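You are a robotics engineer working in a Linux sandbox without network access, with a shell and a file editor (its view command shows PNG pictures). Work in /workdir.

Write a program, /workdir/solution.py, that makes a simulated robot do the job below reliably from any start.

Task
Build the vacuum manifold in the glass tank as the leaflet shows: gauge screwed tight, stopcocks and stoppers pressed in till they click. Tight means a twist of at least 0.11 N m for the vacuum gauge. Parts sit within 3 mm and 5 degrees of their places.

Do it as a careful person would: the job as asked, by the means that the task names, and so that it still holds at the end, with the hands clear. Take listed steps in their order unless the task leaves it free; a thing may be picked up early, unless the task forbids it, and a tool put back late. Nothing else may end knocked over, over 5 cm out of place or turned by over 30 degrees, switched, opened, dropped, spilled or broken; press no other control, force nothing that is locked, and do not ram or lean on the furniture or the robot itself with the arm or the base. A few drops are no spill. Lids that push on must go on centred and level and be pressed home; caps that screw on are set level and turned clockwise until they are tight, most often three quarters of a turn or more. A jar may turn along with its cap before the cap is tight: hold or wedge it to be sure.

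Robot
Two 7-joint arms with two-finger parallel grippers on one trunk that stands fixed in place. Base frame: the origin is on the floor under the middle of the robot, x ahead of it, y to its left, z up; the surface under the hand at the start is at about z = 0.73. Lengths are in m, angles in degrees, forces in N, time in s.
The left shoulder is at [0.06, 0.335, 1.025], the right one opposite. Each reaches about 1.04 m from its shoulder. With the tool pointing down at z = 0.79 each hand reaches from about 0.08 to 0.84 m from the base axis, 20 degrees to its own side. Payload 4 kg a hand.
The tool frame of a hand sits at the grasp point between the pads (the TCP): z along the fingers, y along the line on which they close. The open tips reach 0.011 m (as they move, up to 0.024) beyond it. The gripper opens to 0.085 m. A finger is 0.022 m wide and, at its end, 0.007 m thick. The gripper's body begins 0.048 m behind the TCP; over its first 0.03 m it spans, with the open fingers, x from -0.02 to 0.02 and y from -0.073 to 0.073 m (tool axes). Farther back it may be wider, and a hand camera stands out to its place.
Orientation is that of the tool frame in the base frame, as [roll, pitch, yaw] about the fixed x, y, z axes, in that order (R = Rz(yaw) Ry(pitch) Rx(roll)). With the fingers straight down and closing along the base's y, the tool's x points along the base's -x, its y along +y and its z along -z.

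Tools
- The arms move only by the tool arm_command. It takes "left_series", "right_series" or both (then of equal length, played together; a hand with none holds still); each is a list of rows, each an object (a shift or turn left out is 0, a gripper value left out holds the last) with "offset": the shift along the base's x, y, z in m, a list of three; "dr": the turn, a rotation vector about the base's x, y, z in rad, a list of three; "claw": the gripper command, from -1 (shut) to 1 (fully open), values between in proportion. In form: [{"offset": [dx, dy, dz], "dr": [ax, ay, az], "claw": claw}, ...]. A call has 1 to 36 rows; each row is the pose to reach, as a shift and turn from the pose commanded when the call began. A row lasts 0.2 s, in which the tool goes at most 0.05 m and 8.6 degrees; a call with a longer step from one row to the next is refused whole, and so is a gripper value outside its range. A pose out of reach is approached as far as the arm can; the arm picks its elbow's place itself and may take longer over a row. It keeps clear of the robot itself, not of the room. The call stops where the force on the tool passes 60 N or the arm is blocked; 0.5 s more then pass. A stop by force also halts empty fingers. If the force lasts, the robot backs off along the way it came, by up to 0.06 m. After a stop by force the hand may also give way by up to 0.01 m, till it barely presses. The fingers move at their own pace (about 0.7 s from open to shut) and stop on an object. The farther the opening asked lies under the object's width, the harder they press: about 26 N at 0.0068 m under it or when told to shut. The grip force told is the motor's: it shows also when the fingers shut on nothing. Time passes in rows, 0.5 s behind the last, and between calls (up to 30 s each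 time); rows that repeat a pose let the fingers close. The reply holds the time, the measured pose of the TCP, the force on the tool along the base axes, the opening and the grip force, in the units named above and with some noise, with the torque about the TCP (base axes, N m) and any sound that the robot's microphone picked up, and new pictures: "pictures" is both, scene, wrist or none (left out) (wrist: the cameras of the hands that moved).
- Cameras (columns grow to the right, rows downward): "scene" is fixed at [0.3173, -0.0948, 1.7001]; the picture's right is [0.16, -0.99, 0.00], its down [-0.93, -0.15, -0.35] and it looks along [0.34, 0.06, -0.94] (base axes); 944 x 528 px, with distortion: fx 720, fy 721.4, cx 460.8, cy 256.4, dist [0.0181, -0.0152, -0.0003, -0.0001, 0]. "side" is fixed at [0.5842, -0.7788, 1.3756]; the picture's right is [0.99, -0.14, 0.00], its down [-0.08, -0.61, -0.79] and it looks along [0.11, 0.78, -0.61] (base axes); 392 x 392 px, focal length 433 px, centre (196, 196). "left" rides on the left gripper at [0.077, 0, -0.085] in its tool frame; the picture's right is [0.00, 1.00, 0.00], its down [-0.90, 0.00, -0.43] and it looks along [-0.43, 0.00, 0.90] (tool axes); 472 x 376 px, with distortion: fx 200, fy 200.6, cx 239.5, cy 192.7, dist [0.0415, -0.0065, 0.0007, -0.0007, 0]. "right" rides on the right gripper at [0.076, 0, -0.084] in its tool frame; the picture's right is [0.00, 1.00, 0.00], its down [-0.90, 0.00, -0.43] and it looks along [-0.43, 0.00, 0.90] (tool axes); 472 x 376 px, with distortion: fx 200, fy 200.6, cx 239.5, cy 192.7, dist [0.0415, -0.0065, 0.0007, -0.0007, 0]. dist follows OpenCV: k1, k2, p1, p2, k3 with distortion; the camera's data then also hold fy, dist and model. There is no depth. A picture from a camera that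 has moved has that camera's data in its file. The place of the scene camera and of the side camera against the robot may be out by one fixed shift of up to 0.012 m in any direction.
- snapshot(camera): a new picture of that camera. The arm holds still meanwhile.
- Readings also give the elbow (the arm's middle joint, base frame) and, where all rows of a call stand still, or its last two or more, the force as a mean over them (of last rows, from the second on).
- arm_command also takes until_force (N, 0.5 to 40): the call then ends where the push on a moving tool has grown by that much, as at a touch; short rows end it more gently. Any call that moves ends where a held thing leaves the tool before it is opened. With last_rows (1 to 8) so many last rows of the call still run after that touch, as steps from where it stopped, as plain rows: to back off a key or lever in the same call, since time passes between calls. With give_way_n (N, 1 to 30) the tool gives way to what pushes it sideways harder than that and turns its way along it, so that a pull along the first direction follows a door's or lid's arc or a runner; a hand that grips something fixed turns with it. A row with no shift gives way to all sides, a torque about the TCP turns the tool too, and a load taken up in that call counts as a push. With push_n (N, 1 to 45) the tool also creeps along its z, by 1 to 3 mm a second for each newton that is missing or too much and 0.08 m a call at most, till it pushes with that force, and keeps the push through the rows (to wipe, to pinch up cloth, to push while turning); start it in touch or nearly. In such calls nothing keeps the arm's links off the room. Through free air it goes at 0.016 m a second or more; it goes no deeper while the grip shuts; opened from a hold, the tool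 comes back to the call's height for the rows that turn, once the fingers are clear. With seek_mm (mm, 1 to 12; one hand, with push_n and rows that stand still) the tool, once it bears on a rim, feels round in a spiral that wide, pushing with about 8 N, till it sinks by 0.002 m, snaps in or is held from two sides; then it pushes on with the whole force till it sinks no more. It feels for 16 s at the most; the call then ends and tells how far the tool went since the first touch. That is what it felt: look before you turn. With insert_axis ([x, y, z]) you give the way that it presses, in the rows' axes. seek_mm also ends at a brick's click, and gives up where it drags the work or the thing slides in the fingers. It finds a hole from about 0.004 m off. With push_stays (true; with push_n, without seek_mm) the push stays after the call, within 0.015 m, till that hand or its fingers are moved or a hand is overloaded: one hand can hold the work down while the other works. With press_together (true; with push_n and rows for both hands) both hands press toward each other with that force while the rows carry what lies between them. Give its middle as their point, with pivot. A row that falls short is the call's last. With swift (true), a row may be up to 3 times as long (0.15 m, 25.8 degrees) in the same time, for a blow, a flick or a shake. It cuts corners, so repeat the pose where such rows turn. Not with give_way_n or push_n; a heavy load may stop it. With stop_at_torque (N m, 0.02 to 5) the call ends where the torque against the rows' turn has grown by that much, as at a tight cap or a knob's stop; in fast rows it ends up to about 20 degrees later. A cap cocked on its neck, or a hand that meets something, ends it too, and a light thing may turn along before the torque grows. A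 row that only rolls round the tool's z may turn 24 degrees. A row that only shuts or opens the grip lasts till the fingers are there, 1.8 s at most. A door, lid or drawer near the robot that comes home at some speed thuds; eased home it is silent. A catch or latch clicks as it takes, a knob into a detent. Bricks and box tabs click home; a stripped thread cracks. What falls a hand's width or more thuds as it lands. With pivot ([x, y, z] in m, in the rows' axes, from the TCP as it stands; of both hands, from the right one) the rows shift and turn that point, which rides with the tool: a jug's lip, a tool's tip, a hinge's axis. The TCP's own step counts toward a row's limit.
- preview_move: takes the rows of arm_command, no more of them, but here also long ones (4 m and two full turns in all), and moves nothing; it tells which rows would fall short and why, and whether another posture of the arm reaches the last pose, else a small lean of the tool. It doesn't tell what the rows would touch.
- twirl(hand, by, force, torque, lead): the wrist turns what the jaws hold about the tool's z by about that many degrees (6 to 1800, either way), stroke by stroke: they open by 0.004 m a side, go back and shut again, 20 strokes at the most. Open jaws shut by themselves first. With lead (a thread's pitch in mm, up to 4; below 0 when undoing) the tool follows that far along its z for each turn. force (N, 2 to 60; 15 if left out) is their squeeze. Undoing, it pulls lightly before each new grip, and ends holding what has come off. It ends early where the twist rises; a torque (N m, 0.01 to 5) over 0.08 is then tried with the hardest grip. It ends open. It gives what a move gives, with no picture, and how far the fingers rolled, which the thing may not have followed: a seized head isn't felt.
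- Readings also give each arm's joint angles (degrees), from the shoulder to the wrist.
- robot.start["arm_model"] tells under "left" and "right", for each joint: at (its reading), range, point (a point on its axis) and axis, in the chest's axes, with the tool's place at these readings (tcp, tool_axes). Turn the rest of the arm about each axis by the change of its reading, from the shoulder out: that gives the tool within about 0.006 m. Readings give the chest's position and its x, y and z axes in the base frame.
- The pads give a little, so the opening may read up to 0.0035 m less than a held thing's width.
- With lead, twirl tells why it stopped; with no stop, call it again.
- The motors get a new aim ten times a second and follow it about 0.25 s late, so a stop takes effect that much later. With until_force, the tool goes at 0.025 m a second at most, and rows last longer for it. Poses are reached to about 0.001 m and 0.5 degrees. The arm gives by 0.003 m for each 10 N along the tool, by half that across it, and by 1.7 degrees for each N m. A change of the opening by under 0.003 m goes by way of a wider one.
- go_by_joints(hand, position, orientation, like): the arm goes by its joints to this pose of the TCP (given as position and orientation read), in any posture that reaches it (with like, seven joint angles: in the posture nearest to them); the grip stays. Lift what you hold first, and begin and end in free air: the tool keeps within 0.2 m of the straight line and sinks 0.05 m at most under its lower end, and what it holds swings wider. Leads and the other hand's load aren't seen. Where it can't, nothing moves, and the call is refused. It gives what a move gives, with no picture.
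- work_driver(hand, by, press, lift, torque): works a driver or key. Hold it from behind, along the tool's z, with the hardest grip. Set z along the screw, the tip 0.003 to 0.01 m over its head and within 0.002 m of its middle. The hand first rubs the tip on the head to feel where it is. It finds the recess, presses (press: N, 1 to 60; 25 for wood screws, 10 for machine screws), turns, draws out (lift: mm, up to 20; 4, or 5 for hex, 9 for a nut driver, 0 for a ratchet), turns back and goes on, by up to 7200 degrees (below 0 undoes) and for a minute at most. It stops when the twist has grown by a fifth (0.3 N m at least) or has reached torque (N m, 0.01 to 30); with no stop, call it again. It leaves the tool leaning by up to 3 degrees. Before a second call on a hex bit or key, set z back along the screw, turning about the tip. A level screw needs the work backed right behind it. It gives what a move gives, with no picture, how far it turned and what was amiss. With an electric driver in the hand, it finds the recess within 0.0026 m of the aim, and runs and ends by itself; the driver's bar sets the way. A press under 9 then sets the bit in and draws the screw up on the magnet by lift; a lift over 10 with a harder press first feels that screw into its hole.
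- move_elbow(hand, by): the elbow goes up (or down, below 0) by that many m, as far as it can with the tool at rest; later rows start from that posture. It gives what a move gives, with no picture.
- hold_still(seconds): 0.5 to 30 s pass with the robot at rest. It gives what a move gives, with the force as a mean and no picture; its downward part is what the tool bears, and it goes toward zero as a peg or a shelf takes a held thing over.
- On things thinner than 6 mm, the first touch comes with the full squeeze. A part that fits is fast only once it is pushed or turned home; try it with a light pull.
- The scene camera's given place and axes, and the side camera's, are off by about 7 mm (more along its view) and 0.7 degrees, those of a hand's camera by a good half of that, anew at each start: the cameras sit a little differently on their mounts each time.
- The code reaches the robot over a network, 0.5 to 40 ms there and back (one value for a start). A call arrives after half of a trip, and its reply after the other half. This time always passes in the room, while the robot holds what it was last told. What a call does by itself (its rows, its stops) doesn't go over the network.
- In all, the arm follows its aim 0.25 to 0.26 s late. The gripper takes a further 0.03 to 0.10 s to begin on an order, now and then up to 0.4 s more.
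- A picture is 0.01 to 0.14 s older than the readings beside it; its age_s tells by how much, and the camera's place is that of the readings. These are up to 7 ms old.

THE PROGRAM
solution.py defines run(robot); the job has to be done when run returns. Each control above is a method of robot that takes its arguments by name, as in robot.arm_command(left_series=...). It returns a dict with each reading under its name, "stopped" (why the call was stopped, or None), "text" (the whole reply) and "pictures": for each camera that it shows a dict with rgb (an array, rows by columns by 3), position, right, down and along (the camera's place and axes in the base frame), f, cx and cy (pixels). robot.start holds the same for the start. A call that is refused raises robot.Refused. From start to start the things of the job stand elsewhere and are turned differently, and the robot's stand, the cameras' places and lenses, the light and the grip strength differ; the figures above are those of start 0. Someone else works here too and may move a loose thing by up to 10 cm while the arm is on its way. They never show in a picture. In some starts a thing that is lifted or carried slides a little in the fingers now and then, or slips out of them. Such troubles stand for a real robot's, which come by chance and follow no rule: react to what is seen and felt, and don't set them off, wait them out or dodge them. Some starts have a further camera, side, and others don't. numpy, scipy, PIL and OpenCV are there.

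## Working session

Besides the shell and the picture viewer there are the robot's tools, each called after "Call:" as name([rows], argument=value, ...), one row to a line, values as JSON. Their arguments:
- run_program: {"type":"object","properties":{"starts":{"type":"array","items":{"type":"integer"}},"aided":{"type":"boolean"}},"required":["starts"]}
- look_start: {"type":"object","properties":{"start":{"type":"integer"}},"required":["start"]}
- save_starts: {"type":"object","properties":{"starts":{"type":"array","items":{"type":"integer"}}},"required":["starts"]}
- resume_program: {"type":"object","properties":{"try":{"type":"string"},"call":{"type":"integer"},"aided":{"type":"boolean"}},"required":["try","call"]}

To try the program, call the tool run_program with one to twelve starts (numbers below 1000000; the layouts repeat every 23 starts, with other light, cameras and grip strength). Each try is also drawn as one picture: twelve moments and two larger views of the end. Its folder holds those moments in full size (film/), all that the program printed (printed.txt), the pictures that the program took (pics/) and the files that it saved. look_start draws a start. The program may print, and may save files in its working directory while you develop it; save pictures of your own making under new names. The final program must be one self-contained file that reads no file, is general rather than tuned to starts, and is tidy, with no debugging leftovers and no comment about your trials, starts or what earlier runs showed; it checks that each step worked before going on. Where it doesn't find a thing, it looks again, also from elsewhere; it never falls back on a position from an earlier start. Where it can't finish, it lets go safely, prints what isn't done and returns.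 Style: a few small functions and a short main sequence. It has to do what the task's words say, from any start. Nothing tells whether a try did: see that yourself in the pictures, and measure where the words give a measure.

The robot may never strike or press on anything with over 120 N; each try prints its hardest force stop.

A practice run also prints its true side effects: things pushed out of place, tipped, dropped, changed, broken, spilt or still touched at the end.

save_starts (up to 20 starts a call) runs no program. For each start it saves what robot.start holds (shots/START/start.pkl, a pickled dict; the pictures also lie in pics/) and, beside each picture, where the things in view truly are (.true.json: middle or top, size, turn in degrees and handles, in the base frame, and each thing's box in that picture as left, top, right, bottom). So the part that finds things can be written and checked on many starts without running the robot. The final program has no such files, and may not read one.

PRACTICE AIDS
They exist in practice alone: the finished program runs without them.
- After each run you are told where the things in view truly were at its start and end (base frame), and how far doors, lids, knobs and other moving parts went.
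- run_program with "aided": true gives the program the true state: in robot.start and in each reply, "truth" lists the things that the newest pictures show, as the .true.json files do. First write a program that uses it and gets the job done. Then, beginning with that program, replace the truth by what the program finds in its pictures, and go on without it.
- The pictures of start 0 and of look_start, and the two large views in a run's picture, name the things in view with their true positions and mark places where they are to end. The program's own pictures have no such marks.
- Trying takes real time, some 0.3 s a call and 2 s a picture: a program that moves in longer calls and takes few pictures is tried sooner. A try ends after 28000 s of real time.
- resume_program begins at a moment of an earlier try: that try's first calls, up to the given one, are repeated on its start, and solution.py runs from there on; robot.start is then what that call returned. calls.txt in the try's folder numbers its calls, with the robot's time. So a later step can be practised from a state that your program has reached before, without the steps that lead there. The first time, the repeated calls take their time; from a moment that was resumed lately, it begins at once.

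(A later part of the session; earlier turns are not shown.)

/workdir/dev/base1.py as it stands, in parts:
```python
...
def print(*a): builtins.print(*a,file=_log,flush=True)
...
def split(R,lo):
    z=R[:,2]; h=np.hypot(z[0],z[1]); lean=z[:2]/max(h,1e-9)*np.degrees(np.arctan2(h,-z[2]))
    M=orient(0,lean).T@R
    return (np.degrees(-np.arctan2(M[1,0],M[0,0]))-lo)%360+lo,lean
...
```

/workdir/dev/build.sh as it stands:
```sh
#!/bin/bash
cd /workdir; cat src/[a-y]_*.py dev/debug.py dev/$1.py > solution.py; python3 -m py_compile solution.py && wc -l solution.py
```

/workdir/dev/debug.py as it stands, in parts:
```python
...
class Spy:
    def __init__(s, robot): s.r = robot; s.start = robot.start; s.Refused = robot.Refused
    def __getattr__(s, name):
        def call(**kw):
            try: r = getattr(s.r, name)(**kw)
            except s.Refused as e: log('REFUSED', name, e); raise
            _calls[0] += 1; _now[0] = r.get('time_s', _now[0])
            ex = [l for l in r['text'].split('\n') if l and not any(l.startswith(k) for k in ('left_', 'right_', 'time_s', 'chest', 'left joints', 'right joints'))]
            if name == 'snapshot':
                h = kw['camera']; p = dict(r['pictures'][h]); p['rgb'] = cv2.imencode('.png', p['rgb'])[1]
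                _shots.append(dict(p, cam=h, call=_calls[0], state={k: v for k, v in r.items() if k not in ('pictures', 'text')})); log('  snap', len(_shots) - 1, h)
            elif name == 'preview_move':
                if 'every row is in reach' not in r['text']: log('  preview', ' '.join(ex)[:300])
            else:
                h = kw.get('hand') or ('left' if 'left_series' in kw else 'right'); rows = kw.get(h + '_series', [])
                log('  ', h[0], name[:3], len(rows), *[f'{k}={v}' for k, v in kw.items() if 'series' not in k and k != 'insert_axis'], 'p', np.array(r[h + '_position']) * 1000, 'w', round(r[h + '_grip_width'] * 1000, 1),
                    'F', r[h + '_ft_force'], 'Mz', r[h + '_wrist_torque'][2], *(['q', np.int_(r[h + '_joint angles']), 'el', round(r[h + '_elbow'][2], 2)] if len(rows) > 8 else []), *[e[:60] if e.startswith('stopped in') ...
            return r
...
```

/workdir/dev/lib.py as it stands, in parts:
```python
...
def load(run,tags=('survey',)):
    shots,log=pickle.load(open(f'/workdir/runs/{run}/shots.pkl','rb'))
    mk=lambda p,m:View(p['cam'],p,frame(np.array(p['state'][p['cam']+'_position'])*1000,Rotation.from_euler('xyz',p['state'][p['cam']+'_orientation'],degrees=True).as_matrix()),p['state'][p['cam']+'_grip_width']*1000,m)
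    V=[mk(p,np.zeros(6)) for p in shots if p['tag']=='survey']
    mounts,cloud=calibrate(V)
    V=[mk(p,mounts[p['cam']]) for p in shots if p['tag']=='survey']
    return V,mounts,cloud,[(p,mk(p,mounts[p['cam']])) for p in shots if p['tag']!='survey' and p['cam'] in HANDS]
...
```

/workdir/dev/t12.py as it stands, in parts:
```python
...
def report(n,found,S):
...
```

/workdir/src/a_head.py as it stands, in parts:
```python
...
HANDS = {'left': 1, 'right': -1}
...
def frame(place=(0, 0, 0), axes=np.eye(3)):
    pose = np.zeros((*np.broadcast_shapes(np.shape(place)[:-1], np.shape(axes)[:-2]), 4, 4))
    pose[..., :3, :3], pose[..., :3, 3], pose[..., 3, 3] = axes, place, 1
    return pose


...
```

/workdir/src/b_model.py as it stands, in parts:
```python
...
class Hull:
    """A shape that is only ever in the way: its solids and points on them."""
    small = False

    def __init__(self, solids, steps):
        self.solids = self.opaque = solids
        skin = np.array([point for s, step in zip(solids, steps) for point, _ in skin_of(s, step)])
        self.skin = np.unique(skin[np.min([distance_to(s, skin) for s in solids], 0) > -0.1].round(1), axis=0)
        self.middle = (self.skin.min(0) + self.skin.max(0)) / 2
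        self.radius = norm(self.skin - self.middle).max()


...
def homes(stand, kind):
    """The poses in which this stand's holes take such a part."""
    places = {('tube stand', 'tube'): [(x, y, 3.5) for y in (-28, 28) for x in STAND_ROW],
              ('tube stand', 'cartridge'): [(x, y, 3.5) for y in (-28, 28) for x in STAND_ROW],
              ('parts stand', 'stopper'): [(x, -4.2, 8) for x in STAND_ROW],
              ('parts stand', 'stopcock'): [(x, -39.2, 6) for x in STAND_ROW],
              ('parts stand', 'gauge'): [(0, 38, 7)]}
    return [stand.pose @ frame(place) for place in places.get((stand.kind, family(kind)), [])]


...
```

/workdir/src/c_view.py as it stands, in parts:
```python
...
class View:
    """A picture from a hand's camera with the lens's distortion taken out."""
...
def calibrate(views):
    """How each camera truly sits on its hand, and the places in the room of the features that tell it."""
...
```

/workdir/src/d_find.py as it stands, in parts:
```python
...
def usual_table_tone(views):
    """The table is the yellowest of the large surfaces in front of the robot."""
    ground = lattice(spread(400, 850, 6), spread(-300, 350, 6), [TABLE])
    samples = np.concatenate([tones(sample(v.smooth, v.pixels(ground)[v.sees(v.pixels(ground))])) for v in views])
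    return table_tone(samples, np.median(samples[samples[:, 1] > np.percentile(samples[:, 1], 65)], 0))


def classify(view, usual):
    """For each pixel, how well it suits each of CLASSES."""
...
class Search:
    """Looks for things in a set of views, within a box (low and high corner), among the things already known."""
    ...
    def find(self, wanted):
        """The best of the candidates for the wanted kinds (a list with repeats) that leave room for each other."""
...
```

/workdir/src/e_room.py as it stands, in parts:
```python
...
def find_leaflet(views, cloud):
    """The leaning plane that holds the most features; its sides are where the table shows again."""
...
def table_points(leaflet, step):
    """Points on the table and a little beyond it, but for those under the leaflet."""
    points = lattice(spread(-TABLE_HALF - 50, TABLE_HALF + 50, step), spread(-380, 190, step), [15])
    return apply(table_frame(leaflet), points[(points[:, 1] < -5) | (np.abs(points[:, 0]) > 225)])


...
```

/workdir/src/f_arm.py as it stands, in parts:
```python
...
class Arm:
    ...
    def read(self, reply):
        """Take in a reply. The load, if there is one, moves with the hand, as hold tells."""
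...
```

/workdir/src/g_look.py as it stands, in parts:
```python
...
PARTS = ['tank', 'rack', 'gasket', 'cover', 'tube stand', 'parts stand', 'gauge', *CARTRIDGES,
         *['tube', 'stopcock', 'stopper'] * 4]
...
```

Call:
run_program(starts=[23,24,25,26,27,28,29,30,31,32,43,44])

```text
start 23: the program ran to its end; ended at 100 s after 65 calls; force stops 0; side effects: none; picture: runs/020_start23/film.png
truly, at the start (base frame, m): manifold tank middle [0.643, -0.024, 0.778], turned -98.0 degrees; collecting rack middle [0.502, 0.2, 0.77], turned -99.0 degrees; tank gasket middle [0.523, -0.017, 0.735], turned -91.0 degrees; manifold cover middle [0.526, -0.246, 0.739], turned -91.0 degrees; collecting tube middle [0.641, 0.254, 0.771], turned -90.0 degrees; orange cartridge middle [0.572, 0.192, 0.765], turned -163.0 degrees; collecting tube middle [0.641, 0.218, 0.771], turned -90.0 degrees; green cartridge middle [0.799, 0.278, 0.765], turned 44.0 degrees; collecting tube middle [0.64, 0.182, 0.771], turned -90.0 degrees; purple cartridge middle [0.743, -0.041, 0.765], turned -9.0 degrees; collecting tube middle [0.64, 0.146, 0.771], turned -90.0 degrees; yellow cartridge middle [0.746, 0.095, 0.765], turned 1.0 degrees; vacuum gauge middle [0.71, -0.398, 0.75], turned 113.0 degrees; stopcock middle [0.467, -0.216, 0.746], turned 11.0 degrees; cartridge stopper middle [0.466, -0.136, 0.739], turned 100.0 degrees; stopcock middle [0.739, -0.089, 0.746], turned 108.0 degrees
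truly, at the end (base frame, m): manifold tank middle [0.643, -0.024, 0.778], turned -98.0 degrees; collecting rack middle [0.502, 0.2, 0.77], turned -99.0 degrees; tank gasket middle [0.523, -0.017, 0.735], turned -91.0 degrees; manifold cover middle [0.526, -0.246, 0.739], turned -91.0 degrees; collecting tube middle [0.641, 0.254, 0.771], turned -90.0 degrees; orange cartridge middle [0.572, 0.192, 0.765], turned -163.0 degrees; collecting tube middle [0.641, 0.218, 0.771], turned -90.0 degrees; green cartridge middle [0.799, 0.278, 0.765], turned 44.0 degrees; collecting tube middle [0.64, 0.182, 0.771], turned -90.0 degrees; purple cartridge middle [0.743, -0.041, 0.765], turned -9.0 degrees; collecting tube middle [0.64, 0.146, 0.771], turned -90.0 degrees; yellow cartridge middle [0.746, 0.095, 0.765], turned 1.0 degrees; vacuum gauge middle [0.71, -0.398, 0.75], turned 113.0 degrees; stopcock middle [0.467, -0.216, 0.746], turned 11.0 degrees; cartridge stopper middle [0.466, -0.136, 0.739], turned 100.0 degrees; stopcock middle [0.739, -0.089, 0.746], turned 108.0 degrees
views 21 real 119

start 24: the program ran to its end; ended at 86 s after 59 calls; force stops 0; side effects: none; picture: runs/020_start24/film.png
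truly, at the start (base frame, m): manifold tank middle [0.686, 0.151, 0.778], turned -92.0 degrees; collecting rack middle [0.573, 0.335, 0.77], turned -95.0 degrees; tank gasket middle [0.569, 0.095, 0.735], turned -90.0 degrees; manifold cover middle [0.545, -0.13, 0.739], turned -81.0 degrees; collecting tube middle [0.725, 0.409, 0.771], turned -86.0 degrees; orange cartridge middle [0.487, 0.406, 0.765], turned 49.0 degrees; collecting tube middle [0.728, 0.373, 0.771], turned -86.0 degrees; green cartridge middle [0.66, 0.404, 0.765], turned -149.0 degrees; collecting tube middle [0.73, 0.337, 0.771], turned -86.0 degrees; purple cartridge middle [0.502, 0.256, 0.765], turned -135.0 degrees; collecting tube middle [0.733, 0.301, 0.771], turned -86.0 degrees; yellow cartridge middle [0.507, 0.354, 0.765], turned -130.0 degrees; vacuum gauge middle [0.871, -0.144, 0.75], turned 31.0 degrees; stopcock middle [0.803, 0.15, 0.746], turned -99.0 degrees; cartridge stopper middle [0.562, 0.08, 0.739], turned 23.0 degrees; stopcock middle [0.665, -0.002, 0.746], turned -18.0 degrees
truly, at the end (base frame, m): manifold tank middle [0.686, 0.151, 0.778], turned -92.0 degrees; collecting rack middle [0.573, 0.335, 0.77], turned -95.0 degrees; tank gasket middle [0.569, 0.095, 0.735], turned -90.0 degrees; manifold cover middle [0.545, -0.13, 0.739], turned -81.0 degrees; collecting tube middle [0.725, 0.409, 0.771], turned -86.0 degrees; orange cartridge middle [0.487, 0.406, 0.765], turned 49.0 degrees; collecting tube middle [0.728, 0.373, 0.771], turned -86.0 degrees; green cartridge middle [0.66, 0.404, 0.765], turned -149.0 degrees; collecting tube middle [0.73, 0.337, 0.771], turned -86.0 degrees; purple cartridge middle [0.502, 0.256, 0.765], turned -135.0 degrees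; collecting tube middle [0.733, 0.301, 0.771], turned -86.0 degrees; yellow cartridge middle [0.507, 0.354, 0.765], turned -130.0 degrees; vacuum gauge middle [0.871, -0.144, 0.75], turned 31.0 degrees; stopcock middle [0.803, 0.15, 0.746], turned -99.0 degrees; cartridge stopper middle [0.562, 0.08, 0.739], turned 23.0 degrees; stopcock middle [0.665, -0.002, 0.746], turned -18.0 degrees
views 20 real 105

start 25: the program ran to its end; ended at 89 s after 58 calls; force stops 0; side effects: none; picture: runs/020_start25/film.png
truly, at the start (base frame, m): manifold tank middle [0.654, 0.044, 0.778], turned -86.0 degrees; collecting rack middle [0.489, 0.234, 0.77], turned -90.0 degrees; tank gasket middle [0.534, 0.022, 0.735], turned -99.0 degrees; manifold cover middle [0.52, -0.195, 0.739], turned -90.0 degrees; collecting tube middle [0.645, 0.301, 0.771], turned -87.0 degrees; orange cartridge middle [0.859, 0.316, 0.765], turned 148.0 degrees; collecting tube middle [0.647, 0.265, 0.771], turned -87.0 degrees; green cartridge middle [0.794, 0.318, 0.765], turned 107.0 degrees; collecting tube middle [0.649, 0.23, 0.771], turned -87.0 degrees; purple cartridge middle [0.553, 0.25, 0.765], turned 173.0 degrees; collecting tube middle [0.65, 0.194, 0.771], turned -87.0 degrees; yellow cartridge middle [0.588, 0.303, 0.765], turned -115.0 degrees; vacuum gauge middle [0.604, -0.313, 0.75], turned -97.0 degrees; stopcock middle [0.765, -0.311, 0.746], turned 65.0 degrees; cartridge stopper middle [0.549, 0.159, 0.739], turned -149.0 degrees; stopcock middle [0.817, -0.212, 0.746], turned 176.0 degrees
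truly, at the end (base frame, m): manifold tank middle [0.654, 0.044, 0.778], turned -86.0 degrees; collecting rack middle [0.489, 0.234, 0.77], turned -90.0 degrees; tank gasket middle [0.534, 0.022, 0.735], turned -99.0 degrees; manifold cover middle [0.52, -0.195, 0.739], turned -90.0 degrees; collecting tube middle [0.645, 0.301, 0.771], turned -87.0 degrees; orange cartridge middle [0.859, 0.316, 0.765], turned 148.0 degrees; collecting tube middle [0.647, 0.265, 0.771], turned -87.0 degrees; green cartridge middle [0.794, 0.318, 0.765], turned 107.0 degrees; collecting tube middle [0.649, 0.23, 0.771], turned -87.0 degrees; purple cartridge middle [0.553, 0.25, 0.765], turned 173.0 degrees; collecting tube middle [0.65, 0.194, 0.771], turned -87.0 degrees; yellow cartridge middle [0.588, 0.303, 0.765], turned -115.0 degrees; vacuum gauge middle [0.604, -0.313, 0.75], turned -97.0 degrees; stopcock middle [0.765, -0.311, 0.746], turned 65.0 degrees; cartridge stopper middle [0.549, 0.159, 0.739], turned -149.0 degrees; stopcock middle [0.817, -0.212, 0.746], turned 176.0 degrees
views 20 real 98

start 26: the program ran to its end; ended at 91 s after 69 calls; force stops 0; side effects: none; picture: runs/020_start26/film.png
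truly, at the start (base frame, m): manifold tank middle [0.662, 0.069, 0.778], turned -52.0 degrees; collecting rack middle [0.403, 0.112, 0.77], turned 82.0 degrees; tank gasket middle [0.566, -0.011, 0.735], turned -39.0 degrees; manifold cover middle [0.718, -0.194, 0.739], turned -45.0 degrees; collecting tube middle [0.462, 0.245, 0.771], turned -46.0 degrees; orange cartridge middle [0.529, 0.337, 0.765], turned 175.0 degrees; collecting tube middle [0.487, 0.219, 0.771], turned -46.0 degrees; green cartridge middle [0.46, 0.326, 0.765], turned -144.0 degrees; collecting tube middle [0.512, 0.193, 0.771], turned -46.0 degrees; purple cartridge middle [0.595, 0.39, 0.765], turned 104.0 degrees; collecting tube middle [0.537, 0.167, 0.771], turned -46.0 degrees; yellow cartridge middle [0.669, 0.19, 0.765], turned 122.0 degrees; vacuum gauge middle [0.816, -0.183, 0.75], turned -136.0 degrees; stopcock middle [0.855, 0.02, 0.746], turned -153.0 degrees; cartridge stopper middle [0.542, -0.14, 0.739], turned 7.0 degrees; stopcock middle [0.51, -0.087, 0.746], turned -155.0 degrees
truly, at the end (base frame, m): manifold tank middle [0.662, 0.069, 0.778], turned -52.0 degrees; collecting rack middle [0.403, 0.112, 0.77], turned 82.0 degrees; tank gasket middle [0.566, -0.011, 0.735], turned -39.0 degrees; manifold cover middle [0.718, -0.194, 0.739], turned -45.0 degrees; collecting tube middle [0.462, 0.245, 0.771], turned -46.0 degrees; orange cartridge middle [0.529, 0.337, 0.765], turned 175.0 degrees; collecting tube middle [0.487, 0.219, 0.771], turned -46.0 degrees; green cartridge middle [0.46, 0.326, 0.765], turned -144.0 degrees; collecting tube middle [0.512, 0.193, 0.771], turned -46.0 degrees; purple cartridge middle [0.595, 0.39, 0.765], turned 104.0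 degrees; collecting tube middle [0.537, 0.167, 0.771], turned -46.0 degrees; yellow cartridge middle [0.669, 0.19, 0.765], turned 122.0 degrees; vacuum gauge middle [0.816, -0.183, 0.75], turned -136.0 degrees; stopcock middle [0.855, 0.02, 0.746], turned -153.0 degrees; cartridge stopper middle [0.542, -0.14, 0.739], turned 7.0 degrees; stopcock middle [0.51, -0.087, 0.746], turned -155.0 degrees
views 22 real 118

start 27: the program ran to its end; ended at 82 s after 57 calls; force stops 0; side effects: none; picture: runs/020_start27/film.png
truly, at the start (base frame, m): manifold tank middle [0.703, 0.084, 0.778], turned -91.0 degrees; collecting rack middle [0.559, 0.297, 0.77], turned -78.0 degrees; tank gasket middle [0.558, 0.093, 0.735], turned -94.0 degrees; manifold cover middle [0.57, -0.145, 0.739], turned -90.0 degrees; collecting tube middle [0.729, 0.352, 0.771], turned -99.0 degrees; orange cartridge middle [0.927, 0.335, 0.765], turned 146.0 degrees; collecting tube middle [0.723, 0.317, 0.771], turned -99.0 degrees; green cartridge middle [0.472, 0.308, 0.765], turned 40.0 degrees; collecting tube middle [0.718, 0.281, 0.771], turned -99.0 degrees; purple cartridge middle [0.629, 0.324, 0.765], turned -61.0 degrees; collecting tube middle [0.712, 0.246, 0.771], turned -99.0 degrees; yellow cartridge middle [0.623, 0.119, 0.765], turned -99.0 degrees; vacuum gauge middle [0.639, -0.141, 0.746], turned -80.0 degrees; stopcock middle [0.794, -0.004, 0.746], turned -46.0 degrees; cartridge stopper middle [0.617, 0.039, 0.739], turned 43.0 degrees; stopcock middle [0.513, -0.221, 0.746], turned 28.0 degrees
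truly, at the end (base frame, m): manifold tank middle [0.703, 0.084, 0.778], turned -91.0 degrees; collecting rack middle [0.559, 0.297, 0.77], turned -78.0 degrees; tank gasket middle [0.558, 0.093, 0.735], turned -94.0 degrees; manifold cover middle [0.57, -0.145, 0.739], turned -90.0 degrees; collecting tube middle [0.729, 0.352, 0.771], turned -99.0 degrees; orange cartridge middle [0.927, 0.335, 0.765], turned 146.0 degrees; collecting tube middle [0.723, 0.317, 0.771], turned -99.0 degrees; green cartridge middle [0.472, 0.308, 0.765], turned 40.0 degrees; collecting tube middle [0.718, 0.281, 0.771], turned -99.0 degrees; purple cartridge middle [0.629, 0.324, 0.765], turned -61.0 degrees; collecting tube middle [0.712, 0.246, 0.771], turned -99.0 degrees; yellow cartridge middle [0.623, 0.119, 0.765], turned -99.0 degrees; vacuum gauge middle [0.639, -0.141, 0.746], turned -80.0 degrees; stopcock middle [0.794, -0.004, 0.746], turned -46.0 degrees; cartridge stopper middle [0.617, 0.039, 0.739], turned 43.0 degrees; stopcock middle [0.513, -0.221, 0.746], turned 28.0 degrees
views 21 real 94

start 28: the program ran to its end; ended at 84 s after 59 calls; force stops 0; side effects: none; picture: runs/020_start28/film.png
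truly, at the start (base frame, m): manifold tank middle [0.705, 0.027, 0.778], turned -90.0 degrees; collecting rack middle [0.563, 0.248, 0.77], turned 75.0 degrees; tank gasket middle [0.554, 0.025, 0.735], turned -94.0 degrees; manifold cover middle [0.584, -0.183, 0.739], turned -90.0 degrees; collecting tube middle [0.723, 0.284, 0.771], turned -91.0 degrees; orange cartridge middle [0.644, 0.293, 0.765], turned 46.0 degrees; collecting tube middle [0.723, 0.248, 0.771], turned -91.0 degrees; green cartridge middle [0.809, 0.113, 0.765], turned 28.0 degrees; collecting tube middle [0.722, 0.212, 0.771], turned -91.0 degrees; purple cartridge middle [0.8, -0.062, 0.765], turned -9.0 degrees; collecting tube middle [0.722, 0.176, 0.771], turned -91.0 degrees; yellow cartridge middle [0.797, 0.361, 0.738], turned -5.0 degrees; vacuum gauge middle [0.605, -0.017, 0.75], turned 41.0 degrees; stopcock middle [0.69, -0.177, 0.753], turned -179.0 degrees; cartridge stopper middle [0.797, 0.047, 0.739], turned 137.0 degrees; stopcock middle [0.867, -0.245, 0.746], turned 57.0 degrees
truly, at the end (base frame, m): manifold tank middle [0.705, 0.027, 0.778], turned -90.0 degrees; collecting rack middle [0.563, 0.248, 0.77], turned 75.0 degrees; tank gasket middle [0.554, 0.025, 0.735], turned -94.0 degrees; manifold cover middle [0.584, -0.183, 0.739], turned -90.0 degrees; collecting tube middle [0.723, 0.284, 0.771], turned -91.0 degrees; orange cartridge middle [0.644, 0.293, 0.765], turned 46.0 degrees; collecting tube middle [0.723, 0.248, 0.771], turned -91.0 degrees; green cartridge middle [0.809, 0.113, 0.765], turned 28.0 degrees; collecting tube middle [0.722, 0.212, 0.771], turned -91.0 degrees; purple cartridge middle [0.8, -0.062, 0.765], turned -9.0 degrees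; collecting tube middle [0.722, 0.176, 0.771], turned -91.0 degrees; yellow cartridge middle [0.797, 0.361, 0.738], turned -5.0 degrees; vacuum gauge middle [0.605, -0.017, 0.75], turned 41.0 degrees; stopcock middle [0.69, -0.177, 0.753], turned -179.0 degrees; cartridge stopper middle [0.797, 0.047, 0.739], turned 137.0 degrees; stopcock middle [0.867, -0.245, 0.746], turned 57.0 degrees
views 21 real 107

start 29: the program ran to its end; ended at 80 s after 57 calls; force stops 0; side effects: none; picture: runs/020_start29/film.png
truly, at the start (base frame, m): manifold tank middle [0.655, 0.027, 0.778], turned -90.0 degrees; collecting rack middle [0.513, 0.238, 0.77], turned 176.0 degrees; tank gasket middle [0.482, 0.08, 0.735], turned -108.0 degrees; manifold cover middle [0.473, -0.267, 0.739], turned 104.0 degrees; collecting tube middle [0.654, 0.312, 0.771], turned -92.0 degrees; orange cartridge middle [0.766, 0.202, 0.765], turned -5.0 degrees; collecting tube middle [0.653, 0.276, 0.771], turned -92.0 degrees; green cartridge middle [0.549, 0.333, 0.765], turned -126.0 degrees; collecting tube middle [0.652, 0.24, 0.771], turned -92.0 degrees; purple cartridge middle [0.761, 0.126, 0.765], turned -153.0 degrees; collecting tube middle [0.65, 0.204, 0.771], turned -92.0 degrees; yellow cartridge middle [0.754, -0.038, 0.765], turned -92.0 degrees; vacuum gauge middle [0.75, -0.138, 0.75], turned 75.0 degrees; stopcock middle [0.572, -0.059, 0.746], turned -8.0 degrees; cartridge stopper middle [0.487, -0.132, 0.739], turned 58.0 degrees; stopcock middle [0.647, -0.285, 0.746], turned -26.0 degrees
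truly, at the end (base frame, m): manifold tank middle [0.655, 0.027, 0.778], turned -90.0 degrees; collecting rack middle [0.513, 0.238, 0.77], turned 176.0 degrees; tank gasket middle [0.482, 0.08, 0.735], turned -108.0 degrees; manifold cover middle [0.473, -0.267, 0.739], turned 104.0 degrees; collecting tube middle [0.654, 0.312, 0.771], turned -92.0 degrees; orange cartridge middle [0.766, 0.202, 0.765], turned -5.0 degrees; collecting tube middle [0.653, 0.276, 0.771], turned -92.0 degrees; green cartridge middle [0.549, 0.333, 0.765], turned -126.0 degrees; collecting tube middle [0.652, 0.24, 0.771], turned -92.0 degrees; purple cartridge middle [0.761, 0.126, 0.765], turned -153.0 degrees; collecting tube middle [0.65, 0.204, 0.771], turned -92.0 degrees; yellow cartridge middle [0.754, -0.038, 0.765], turned -92.0 degrees; vacuum gauge middle [0.75, -0.138, 0.75], turned 75.0 degrees; stopcock middle [0.572, -0.059, 0.746], turned -8.0 degrees; cartridge stopper middle [0.487, -0.132, 0.739], turned 58.0 degrees; stopcock middle [0.647, -0.285, 0.746], turned -26.0 degrees
views 20 real 102

start 30: the program ran to its end; ended at 84 s after 61 calls; force stops 0; side effects: none; picture: runs/020_start30/film.png
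truly, at the start (base frame, m): manifold tank middle [0.695, 0.036, 0.778], turned 97.0 degrees; collecting rack middle [0.538, 0.23, 0.77], turned -94.0 degrees; tank gasket middle [0.52, 0.027, 0.735], turned -90.0 degrees; manifold cover middle [0.52, -0.195, 0.739], turned -90.0 degrees; collecting tube middle [0.669, 0.299, 0.771], turned -89.0 degrees; orange cartridge middle [0.598, 0.268, 0.765], turned -76.0 degrees; collecting tube middle [0.67, 0.263, 0.771], turned -89.0 degrees; green cartridge middle [0.594, 0.32, 0.765], turned 53.0 degrees; collecting tube middle [0.67, 0.227, 0.771], turned -89.0 degrees; purple cartridge middle [0.604, 0.156, 0.765], turned -3.0 degrees; collecting tube middle [0.671, 0.191, 0.771], turned -89.0 degrees; yellow cartridge middle [0.439, 0.16, 0.765], turned -6.0 degrees; vacuum gauge middle [0.578, 0.002, 0.749], turned 90.0 degrees; stopcock middle [0.583, -0.21, 0.746], turned 21.0 degrees; cartridge stopper middle [0.516, -0.088, 0.739], turned -179.0 degrees; stopcock middle [0.45, 0.008, 0.746], turned -127.0 degrees
truly, at the end (base frame, m): manifold tank middle [0.695, 0.036, 0.778], turned 97.0 degrees; collecting rack middle [0.538, 0.23, 0.77], turned -94.0 degrees; tank gasket middle [0.52, 0.027, 0.735], turned -90.0 degrees; manifold cover middle [0.52, -0.195, 0.739], turned -90.0 degrees; collecting tube middle [0.669, 0.299, 0.771], turned -89.0 degrees; orange cartridge middle [0.598, 0.268, 0.765], turned -76.0 degrees; collecting tube middle [0.67, 0.263, 0.771], turned -89.0 degrees; green cartridge middle [0.594, 0.32, 0.765], turned 53.0 degrees; collecting tube middle [0.67, 0.227, 0.771], turned -89.0 degrees; purple cartridge middle [0.604, 0.156, 0.765], turned -3.0 degrees; collecting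 tube middle [0.671, 0.191, 0.771], turned -89.0 degrees; yellow cartridge middle [0.439, 0.16, 0.765], turned -6.0 degrees; vacuum gauge middle [0.578, 0.002, 0.749], turned 90.0 degrees; stopcock middle [0.583, -0.21, 0.746], turned 21.0 degrees; cartridge stopper middle [0.516, -0.088, 0.739], turned -179.0 degrees; stopcock middle [0.45, 0.008, 0.746], turned -127.0 degrees
views 21 real 111

start 31: the program ran to its end; ended at 90 s after 60 calls; force stops 0; side effects: none; picture: runs/020_start31/film.png
truly, at the start (base frame, m): manifold tank middle [0.646, 0.044, 0.778], turned -89.0 degrees; collecting rack middle [0.527, 0.328, 0.77], turned 3.0 degrees; tank gasket middle [0.533, 0.026, 0.735], turned -87.0 degrees; manifold cover middle [0.508, -0.268, 0.739], turned 80.0 degrees; collecting tube middle [0.661, 0.299, 0.771], turned -91.0 degrees; orange cartridge middle [0.58, 0.23, 0.765], turned 157.0 degrees; collecting tube middle [0.66, 0.263, 0.771], turned -91.0 degrees; green cartridge middle [0.585, 0.273, 0.765], turned 85.0 degrees; collecting tube middle [0.66, 0.227, 0.771], turned -91.0 degrees; purple cartridge middle [0.877, 0.322, 0.765], turned 168.0 degrees; collecting tube middle [0.66, 0.191, 0.771], turned -91.0 degrees; yellow cartridge middle [0.71, 0.358, 0.765], turned -109.0 degrees; vacuum gauge middle [0.704, -0.164, 0.75], turned -70.0 degrees; stopcock middle [0.453, 0.078, 0.746], turned 34.0 degrees; cartridge stopper middle [0.471, -0.006, 0.739], turned 68.0 degrees; stopcock middle [0.454, -0.098, 0.746], turned -57.0 degrees
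truly, at the end (base frame, m): manifold tank middle [0.646, 0.044, 0.778], turned -89.0 degrees; collecting rack middle [0.527, 0.328, 0.77], turned 3.0 degrees; tank gasket middle [0.533, 0.026, 0.735], turned -87.0 degrees; manifold cover middle [0.508, -0.268, 0.739], turned 80.0 degrees; collecting tube middle [0.661, 0.299, 0.771], turned -91.0 degrees; orange cartridge middle [0.58, 0.23, 0.765], turned 157.0 degrees; collecting tube middle [0.66, 0.263, 0.771], turned -91.0 degrees; green cartridge middle [0.585, 0.273, 0.765], turned 85.0 degrees; collecting tube middle [0.66, 0.227, 0.771], turned -91.0 degrees; purple cartridge middle [0.877, 0.322, 0.765], turned 168.0 degrees; collecting tube middle [0.66, 0.191, 0.771], turned -91.0 degrees; yellow cartridge middle [0.71, 0.358, 0.765], turned -109.0 degrees; vacuum gauge middle [0.704, -0.164, 0.75], turned -70.0 degrees; stopcock middle [0.453, 0.078, 0.746], turned 34.0 degrees; cartridge stopper middle [0.471, -0.006, 0.739], turned 68.0 degrees; stopcock middle [0.454, -0.098, 0.746], turned -57.0 degrees
views 21 real 104

start 32: the program ran to its end; ended at 91 s after 60 calls; force stops 0; side effects: none; picture: runs/020_start32/film.png
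truly, at the start (base frame, m): manifold tank middle [0.662, 0.027, 0.778], turned 70.0 degrees; collecting rack middle [0.486, 0.251, 0.77], turned -81.0 degrees; tank gasket middle [0.532, 0.042, 0.735], turned -90.0 degrees; manifold cover middle [0.52, -0.195, 0.739], turned -90.0 degrees; collecting tube middle [0.652, 0.306, 0.771], turned -90.0 degrees; orange cartridge middle [0.866, 0.323, 0.765], turned 76.0 degrees; collecting tube middle [0.652, 0.27, 0.771], turned -90.0 degrees; green cartridge middle [0.759, 0.199, 0.765], turned 73.0 degrees; collecting tube middle [0.652, 0.234, 0.771], turned -90.0 degrees; purple cartridge middle [0.577, 0.314, 0.765], turned -161.0 degrees; collecting tube middle [0.652, 0.198, 0.771], turned -90.0 degrees; yellow cartridge middle [0.758, 0.285, 0.765], turned -47.0 degrees; vacuum gauge middle [0.448, -0.059, 0.75], turned 85.0 degrees; stopcock middle [0.592, -0.126, 0.746], turned 52.0 degrees; cartridge stopper middle [0.533, 0.069, 0.739], turned 159.0 degrees; stopcock middle [0.46, -0.159, 0.746], turned -49.0 degrees
truly, at the end (base frame, m): manifold tank middle [0.662, 0.027, 0.778], turned 70.0 degrees; collecting rack middle [0.486, 0.251, 0.77], turned -81.0 degrees; tank gasket middle [0.532, 0.042, 0.735], turned -90.0 degrees; manifold cover middle [0.52, -0.195, 0.739], turned -90.0 degrees; collecting tube middle [0.652, 0.306, 0.771], turned -90.0 degrees; orange cartridge middle [0.866, 0.323, 0.765], turned 76.0 degrees; collecting tube middle [0.652, 0.27, 0.771], turned -90.0 degrees; green cartridge middle [0.759, 0.199, 0.765], turned 73.0 degrees; collecting tube middle [0.652, 0.234, 0.771], turned -90.0 degrees; purple cartridge middle [0.577, 0.314, 0.765], turned -161.0 degrees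; collecting tube middle [0.652, 0.198, 0.771], turned -90.0 degrees; yellow cartridge middle [0.758, 0.285, 0.765], turned -47.0 degrees; vacuum gauge middle [0.448, -0.059, 0.75], turned 85.0 degrees; stopcock middle [0.592, -0.126, 0.746], turned 52.0 degrees; cartridge stopper middle [0.533, 0.069, 0.739], turned 159.0 degrees; stopcock middle [0.46, -0.159, 0.746], turned -49.0 degrees
views 20 real 117

start 43: the program ran to its end; ended at 79 s after 57 calls; force stops 0; side effects: none; picture: runs/020_start43/film.png
truly, at the start (base frame, m): manifold tank middle [0.656, -0.013, 0.778], turned -45.0 degrees; collecting rack middle [0.398, 0.034, 0.77], turned 152.0 degrees; tank gasket middle [0.552, -0.123, 0.735], turned -41.0 degrees; manifold cover middle [0.726, -0.31, 0.739], turned 151.0 degrees; collecting tube middle [0.457, 0.182, 0.771], turned -45.0 degrees; orange cartridge middle [0.443, 0.216, 0.765], turned 61.0 degrees; collecting tube middle [0.482, 0.157, 0.771], turned -45.0 degrees; green cartridge middle [0.672, 0.114, 0.765], turned 83.0 degrees; collecting tube middle [0.508, 0.132, 0.771], turned -45.0 degrees; purple cartridge middle [0.431, 0.118, 0.765], turned 52.0 degrees; collecting tube middle [0.533, 0.106, 0.771], turned -45.0 degrees; yellow cartridge middle [0.593, 0.27, 0.765], turned -98.0 degrees; vacuum gauge middle [0.625, -0.115, 0.75], turned -159.0 degrees; stopcock middle [0.951, -0.085, 0.746], turned 28.0 degrees; cartridge stopper middle [0.479, 0.073, 0.739], turned 133.0 degrees; stopcock middle [0.71, 0.086, 0.746], turned -147.0 degrees
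truly, at the end (base frame, m): manifold tank middle [0.656, -0.013, 0.778], turned -45.0 degrees; collecting rack middle [0.398, 0.034, 0.77], turned 152.0 degrees; tank gasket middle [0.552, -0.123, 0.735], turned -41.0 degrees; manifold cover middle [0.726, -0.31, 0.739], turned 151.0 degrees; collecting tube middle [0.457, 0.182, 0.771], turned -45.0 degrees; orange cartridge middle [0.443, 0.216, 0.765], turned 61.0 degrees; collecting tube middle [0.482, 0.157, 0.771], turned -45.0 degrees; green cartridge middle [0.672, 0.114, 0.765], turned 83.0 degrees; collecting tube middle [0.508, 0.132, 0.771], turned -45.0 degrees; purple cartridge middle [0.431, 0.118, 0.765], turned 52.0 degrees; collecting tube middle [0.533, 0.106, 0.771], turned -45.0 degrees; yellow cartridge middle [0.593, 0.27, 0.765], turned -98.0 degrees; vacuum gauge middle [0.625, -0.115, 0.75], turned -159.0 degrees; stopcock middle [0.951, -0.085, 0.746], turned 28.0 degrees; cartridge stopper middle [0.479, 0.073, 0.739], turned 133.0 degrees; stopcock middle [0.71, 0.086, 0.746], turned -147.0 degrees
views 21 real 111

start 44: the program ran to its end; ended at 82 s after 55 calls; force stops 0; side effects: none; picture: runs/020_start44/film.png
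truly, at the start (base frame, m): manifold tank middle [0.652, 0.117, 0.778], turned -90.0 degrees; collecting rack middle [0.513, 0.414, 0.77], turned 13.0 degrees; tank gasket middle [0.511, 0.111, 0.735], turned -89.0 degrees; manifold cover middle [0.512, -0.098, 0.739], turned -88.0 degrees; collecting tube middle [0.652, 0.406, 0.771], turned -90.0 degrees; orange cartridge middle [0.749, -0.002, 0.765], turned 89.0 degrees; collecting tube middle [0.652, 0.37, 0.771], turned -90.0 degrees; green cartridge middle [0.727, 0.182, 0.765], turned 79.0 degrees; collecting tube middle [0.652, 0.334, 0.771], turned -90.0 degrees; purple cartridge middle [0.51, 0.261, 0.765], turned 148.0 degrees; collecting tube middle [0.652, 0.298, 0.771], turned -90.0 degrees; yellow cartridge middle [0.792, 0.379, 0.765], turned 46.0 degrees; vacuum gauge middle [0.869, -0.15, 0.75], turned 13.0 degrees; stopcock middle [0.687, -0.207, 0.746], turned -95.0 degrees; cartridge stopper middle [0.504, 0.131, 0.739], turned -2.0 degrees; stopcock middle [0.451, -0.113, 0.746], turned 37.0 degrees
truly, at the end (base frame, m): manifold tank middle [0.652, 0.117, 0.778], turned -90.0 degrees; collecting rack middle [0.513, 0.414, 0.77], turned 13.0 degrees; tank gasket middle [0.511, 0.111, 0.735], turned -89.0 degrees; manifold cover middle [0.512, -0.098, 0.739], turned -88.0 degrees; collecting tube middle [0.652, 0.406, 0.771], turned -90.0 degrees; orange cartridge middle [0.749, -0.002, 0.765], turned 89.0 degrees; collecting tube middle [0.652, 0.37, 0.771], turned -90.0 degrees; green cartridge middle [0.727, 0.182, 0.765], turned 79.0 degrees; collecting tube middle [0.652, 0.334, 0.771], turned -90.0 degrees; purple cartridge middle [0.51, 0.261, 0.765], turned 148.0 degrees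; collecting tube middle [0.652, 0.298, 0.771], turned -90.0 degrees; yellow cartridge middle [0.792, 0.379, 0.765], turned 46.0 degrees; vacuum gauge middle [0.869, -0.15, 0.75], turned 13.0 degrees; stopcock middle [0.687, -0.207, 0.746], turned -95.0 degrees; cartridge stopper middle [0.504, 0.131, 0.739], turned -2.0 degrees; stopcock middle [0.451, -0.113, 0.746], turned 37.0 degrees
views 20 real 110
```

```bash
cd /workdir; python3 - <<'E'
s=open('dev/debug.py').read()
s=s.replace("s.Refused = robot.Refused","s.Refused = robot.Refused; s.last = dict(robot.start)")
s=s.replace("_calls[0] += 1;","s.last.update(r); _calls[0] += 1;").replace("state={k: v for k, v in r.items() if k not in ('pictures', 'text')}","state={k: v for k, v in s.last.items() if k not in ('pictures', 'text', 'arm_model')}")
open('dev/debug.py','w').write(s)
E
cat >> dev/lib.py <<'E'
CAM=frame((77, 0, -85), np.array([[0, 1, 0], [-0.9026, 0, -0.4306], [-0.4306, 0, 0.9026]]).T)
def pics_of(run):
    shots,extra=pickle.load(open(f'/workdir/runs/{run}/shots.pkl','rb')); out=[]
    for p in shots:
        h=p['cam']; p['rgb']=cv2.imdecode(p['rgb'],1); st=p['state']
        if h+'_position' in st: out.append((h,p,frame(np.array(st[h+'_position'])*1000,Rotation.from_euler('xyz',st[h+'_orientation'],degrees=True).as_matrix()),st[h+'_grip_width']*1000))
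        else: out.append((h,p,frame(np.array(p['position'])*1000,np.column_stack([p[k] for k in('right','down','along')]))@inv(CAM),85))
    return out,extra
def load2(run,n=None):
    P,extra=pics_of(run)
    mounts,cloud=calibrate([View(*p,np.zeros(6)) for p in P[:12]])
    V=[View(*p,mounts[p[0]]) for p in P[:n]]
    tone={h:usual_table_tone([v for v in V[:12] if v.hand==h]) for h in HANDS}
    for v in V: classify(v,tone[v.hand])
    return V,find_leaflet(V[:12],cloud)
E
cat > dev/t17.py <<'E'
from lib import *
from t12 import report
for run in sys.argv[1:]:
    run=os.path.basename(run); n=int(run.split('start')[1]); V,L=load2(run,22); t0=time.time()
    P=table_points(L,30); S=Search(V,P.min(0)-40,P.max(0)+40,[L]); found=S.find(PARTS); print('t',round(time.time()-t0),end=' '); report(n,found,S)
    pickle.dump([(t.kind,t.pose) for t in [L]+found],open(f'/workdir/dev/scenes/{n%23}.pkl','wb'))
E
mkdir -p dev/scenes; cd dev; (python3 t17.py ../runs/020_start2[3-8] > /tmp/a.txt 2>&1 &  python3 t17.py ../runs/020_start{29,30,31,32,43,44} > /tmp/b.txt 2>&1; wait); cat /tmp/a.txt /tmp/b.txt | sed 's/array//g; s/np.float64//g' | cut -c1-420
```

```text
Traceback (most recent call last):
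  File "/workdir/dev/t17.py", line 5, in <module>
    P=table_points(L,30); S=Search(V,P.min(0)-40,P.max(0)+40,[L]); found=S.find(PARTS); print('t',round(time.time()-t0),end=' '); report(n,found,S)
                                                                         ~~~~~~^^^^^^^
  File "/workdir/src/d_find.py", line 170, in find
    if thing.score > 0.4 and thing.kind in wanted and not any(overlap(thing, t) for t in self.known):
                                                          ~~~^^^^^^^^^^^^^^^^^^^^^^^^^^^^^^^^^^^^^^^
  File "/workdir/src/d_find.py", line 170, in <genexpr>
    if thing.score > 0.4 and thing.kind in wanted and not any(overlap(thing, t) for t in self.known):
                                                              ~~~~~~~^^^^^^^^^^
  File "/workdir/src/b_model.py", line 243, in overlap
    for hole in b.shape.holes[:0 if b.shape.small else None]:
                ^^^^^^^^^^^^^
AttributeError: 'Hull' object has no attribute 'holes'
Traceback (most recent call last):
  File "/workdir/dev/t17.py", line 5, in <module>
    P=table_points(L,30); S=Search(V,P.min(0)-40,P.max(0)+40,[L]); found=S.find(PARTS); print('t',round(time.time()-t0),end=' '); report(n,found,S)
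                                                                         ~~~~~~^^^^^^^
  File "/workdir/src/d_find.py", line 170, in find
    if thing.score > 0.4 and thing.kind in wanted and not any(overlap(thing, t) for t in self.known):
                                                          ~~~^^^^^^^^^^^^^^^^^^^^^^^^^^^^^^^^^^^^^^^
  File "/workdir/src/d_find.py", line 170, in <genexpr>
    if thing.score > 0.4 and thing.kind in wanted and not any(overlap(thing, t) for t in self.known):
                                                              ~~~~~~~^^^^^^^^^^
  File "/workdir/src/b_model.py", line 243, in overlap
    for hole in b.shape.holes[:0 if b.shape.small else None]:
                ^^^^^^^^^^^^^
AttributeError: 'Hull' object has no attribute 'holes'
```

```bash
cd /workdir; sed -i 's/^    small = False$/    small, holes = False, ()/' src/b_model.py; sed -i "s/('parts stand', 'stopcock'): \[(x, -39.2, 6)/('parts stand', 'stopcock'): [(x, -39.2, 6.7)/" src/b_model.py
cat > dev/det.sh <<'E'
cd /workdir/dev; L=("$@"); h=$(( (${#L[@]}+1)/2 )); export OMP_NUM_THREADS=1 OPENBLAS_NUM_THREADS=1
(python3 t17.py "${L[@]:0:$h}" > /tmp/a.txt 2>&1 &  python3 t17.py "${L[@]:$h}" > /tmp/b.txt 2>&1; wait); cat /tmp/a.txt /tmp/b.txt | sed 's/array//g; s/np.float64//g' | cut -c1-420
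E
bash dev/det.sh runs/020*
```

```text
t 15 23 missing ['stopcock'] ('BAD', 'gauge', ([ 710., -398.,  750.]), 180, (([971.03, 116.29, 747.3 ]), 60, (0.56))) ('BAD', 'stopcock', ([739., -89., 746.]), 0, (([ 904.67, -283.93,  746.65]), 0, (0.45)))
     gaset90 tannk85 cover83 racck83 parnd80 tubnd74 tubbe82 tubbe82 orage81 stoer81 stoer81 stoer80 tubbe79 stoer77 tubbe77 yelow76 green73 stock71 purle66 stock62 gauge56/60 stock45
     false: tube70[846. -54. 836.] stopcock63[865. -23. 855.] tube56[796. 149. 761.]
t 17 24 missing []
     racck89 cover88 tannk88 parnd87 gaset85 tubnd69 stock89 stock88 stoer86 stoer82 stoer82 purle81 orage79 stoer77 yelow77 stock76 green72 stock56 tubbe56 gauge55 tubbe55 tubbe52 tubbe50
     false: tube65[895.  71. 833.] tube64[886. -47. 824.] stopcock50[907. 221. 845.]
t 16 25 missing ['stopcock'] ('BAD', 'stopcock', ([ 765., -311.,  746.]), 0, (([ 817.42, -214.88,  746.64]), 0, (0.75)))
     tannk88 racck86 gaset85 cover84 parnd84 tubnd65 stoer87 stoer82 stoer80 stock75 yelow73 stoer73 orage73 purle72 tubbe71 stock70 tubbe69 tubbe68 tubbe57 green57 stock55 gauge49
     false: stopcock88[860. -69. 842.] tube62[850.   5. 836.] tube58[850.   5. 836.]
t 19 26 missing ['purple'] ('BAD', 'purple', ([595., 390., 765.]), 0, None)
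     gaset90 tannk88 racck87 cover86 parnd79 tubnd72 stoer85 stoer84 stoer84 stoer83 orage80 stock78 stock77 yelow74 green73 tubbe70 tubbe70 tubbe66 tubbe66 stock65 gauge55 stock40
     false: tube72[913.  78. 825.] stopcock62[819. 205. 857.] tube56[843. 148. 825.]
t 17 27 missing ['gauge'] ('BAD', 'gauge', ([ 640., -141.,  746.]), 65, None)
     cover87 racck87 gaset87 tannk84 parnd73 tubnd63 stoer84 stock78 green78 stoer75 purle66 stoer65 stoer65 stock64 tubbe60 orage60 yelow57 stock56 tubbe50 stock48 tubbe48 tubbe45
     false: stopcock86[918.   8. 859.] stopcock78[919.   8. 859.] tube76[896. -24. 837.]
t 17 28 missing []
     racck91 tannk88 gaset86 cover86 parnd80 tubnd75 stock84 stock84 stock83 stoer83 stoer82 stoer79 orage78 tubbe77 stoer74 tubbe73 tubbe73 green73 yelow70/91 tubbe69 stock69 purle66 gauge60
     false: tube69[ 892. -135.  827.] stopper62[864. -97. 779.] tube58[894. -12. 837.]
t 15 29 missing []
     cover95 tannk88 parnd86 gaset85 racck85 tubnd70 stock89 stock89 stock86 stoer84 stoer83 stoer83 yelow82 tubbe82 tubbe81 stoer81 orage80 tubbe80 tubbe76 purle74 stock69 green64 gauge50
     false: stopcock93[869.  -5. 844.] stopcock90[ 866. -107.  842.] stopcock84[877.  -6. 860.]
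t 16 30 missing []
     parnd89 gaset88 tannk87 cover86 racck76 tubnd67 stoer86 tubbe85 stoer85 purle82 stoer82 tubbe81 stock81 stock81 yelow77 tubbe76 green74 tubbe74 stock71 stoer68/91 orage63 gauge61/87 stock54
     false: stopcock94[865.  14. 859.] stopcock68[862.  15. 859.] tube60[835. -39. 835.]
t 16 31 missing []
     tannk88 gaset87 parnd85 cover82 racck78 tubnd67 stoer88 stoer86 stock84 stoer82 stock82 stoer81 orage79 tubbe78 stock77 green75 tubbe71 tubbe69 stock68 yelow67 purle65 tubbe62 gauge54
     false: stopcock72[857. -95. 839.] stopcock69[870.   7. 850.] tube63[ 850. -121.  834.]
t 15 32 missing []
     gaset88 tannk86 parnd83 racck82 cover81 tubnd69 stoer82 stoer79 stoer77 green77 tubbe76 orage76 yelow76 tubbe73 stoer72 stock69 tubbe68 purle67 stock64 stock58 tubbe56 gauge54 stock50
     false: stopcock90[866.  48. 847.] stopcock79[868. -42. 848.] tube57[848.  -6. 833.]
t 17 43 missing []
     tannk91 gaset87 cover87 parnd87 racck85 tubnd77 stoer84 yelow83 stoer81 stock80 orage79 stoer78 green78 tubbe74 tubbe73 tubbe68 tubbe67 stock66 gauge65 purle53 stoer52/93 stock45/98 stock44/99
     false: tube65[819.  98. 835.] tube59[662. 188. 756.] tube58[662. 188. 756.]
t 17 44 missing ['purple', 'stopcock'] ('BAD', 'purple', ([510., 261., 765.]), 0, None)
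     tannk89 gaset88 parnd81 racck81 cover81 tubnd70 stoer86 stock85 stock80 yelow77 stoer75 stock73 orage68 stoer65/180 stoer64 green60 tubbe58 gauge57 tubbe56 tubbe51 tubbe46
     false: stopcock89[858.  10. 846.] tube69[835.  56. 828.] tube56[844. -17. 834.]
```

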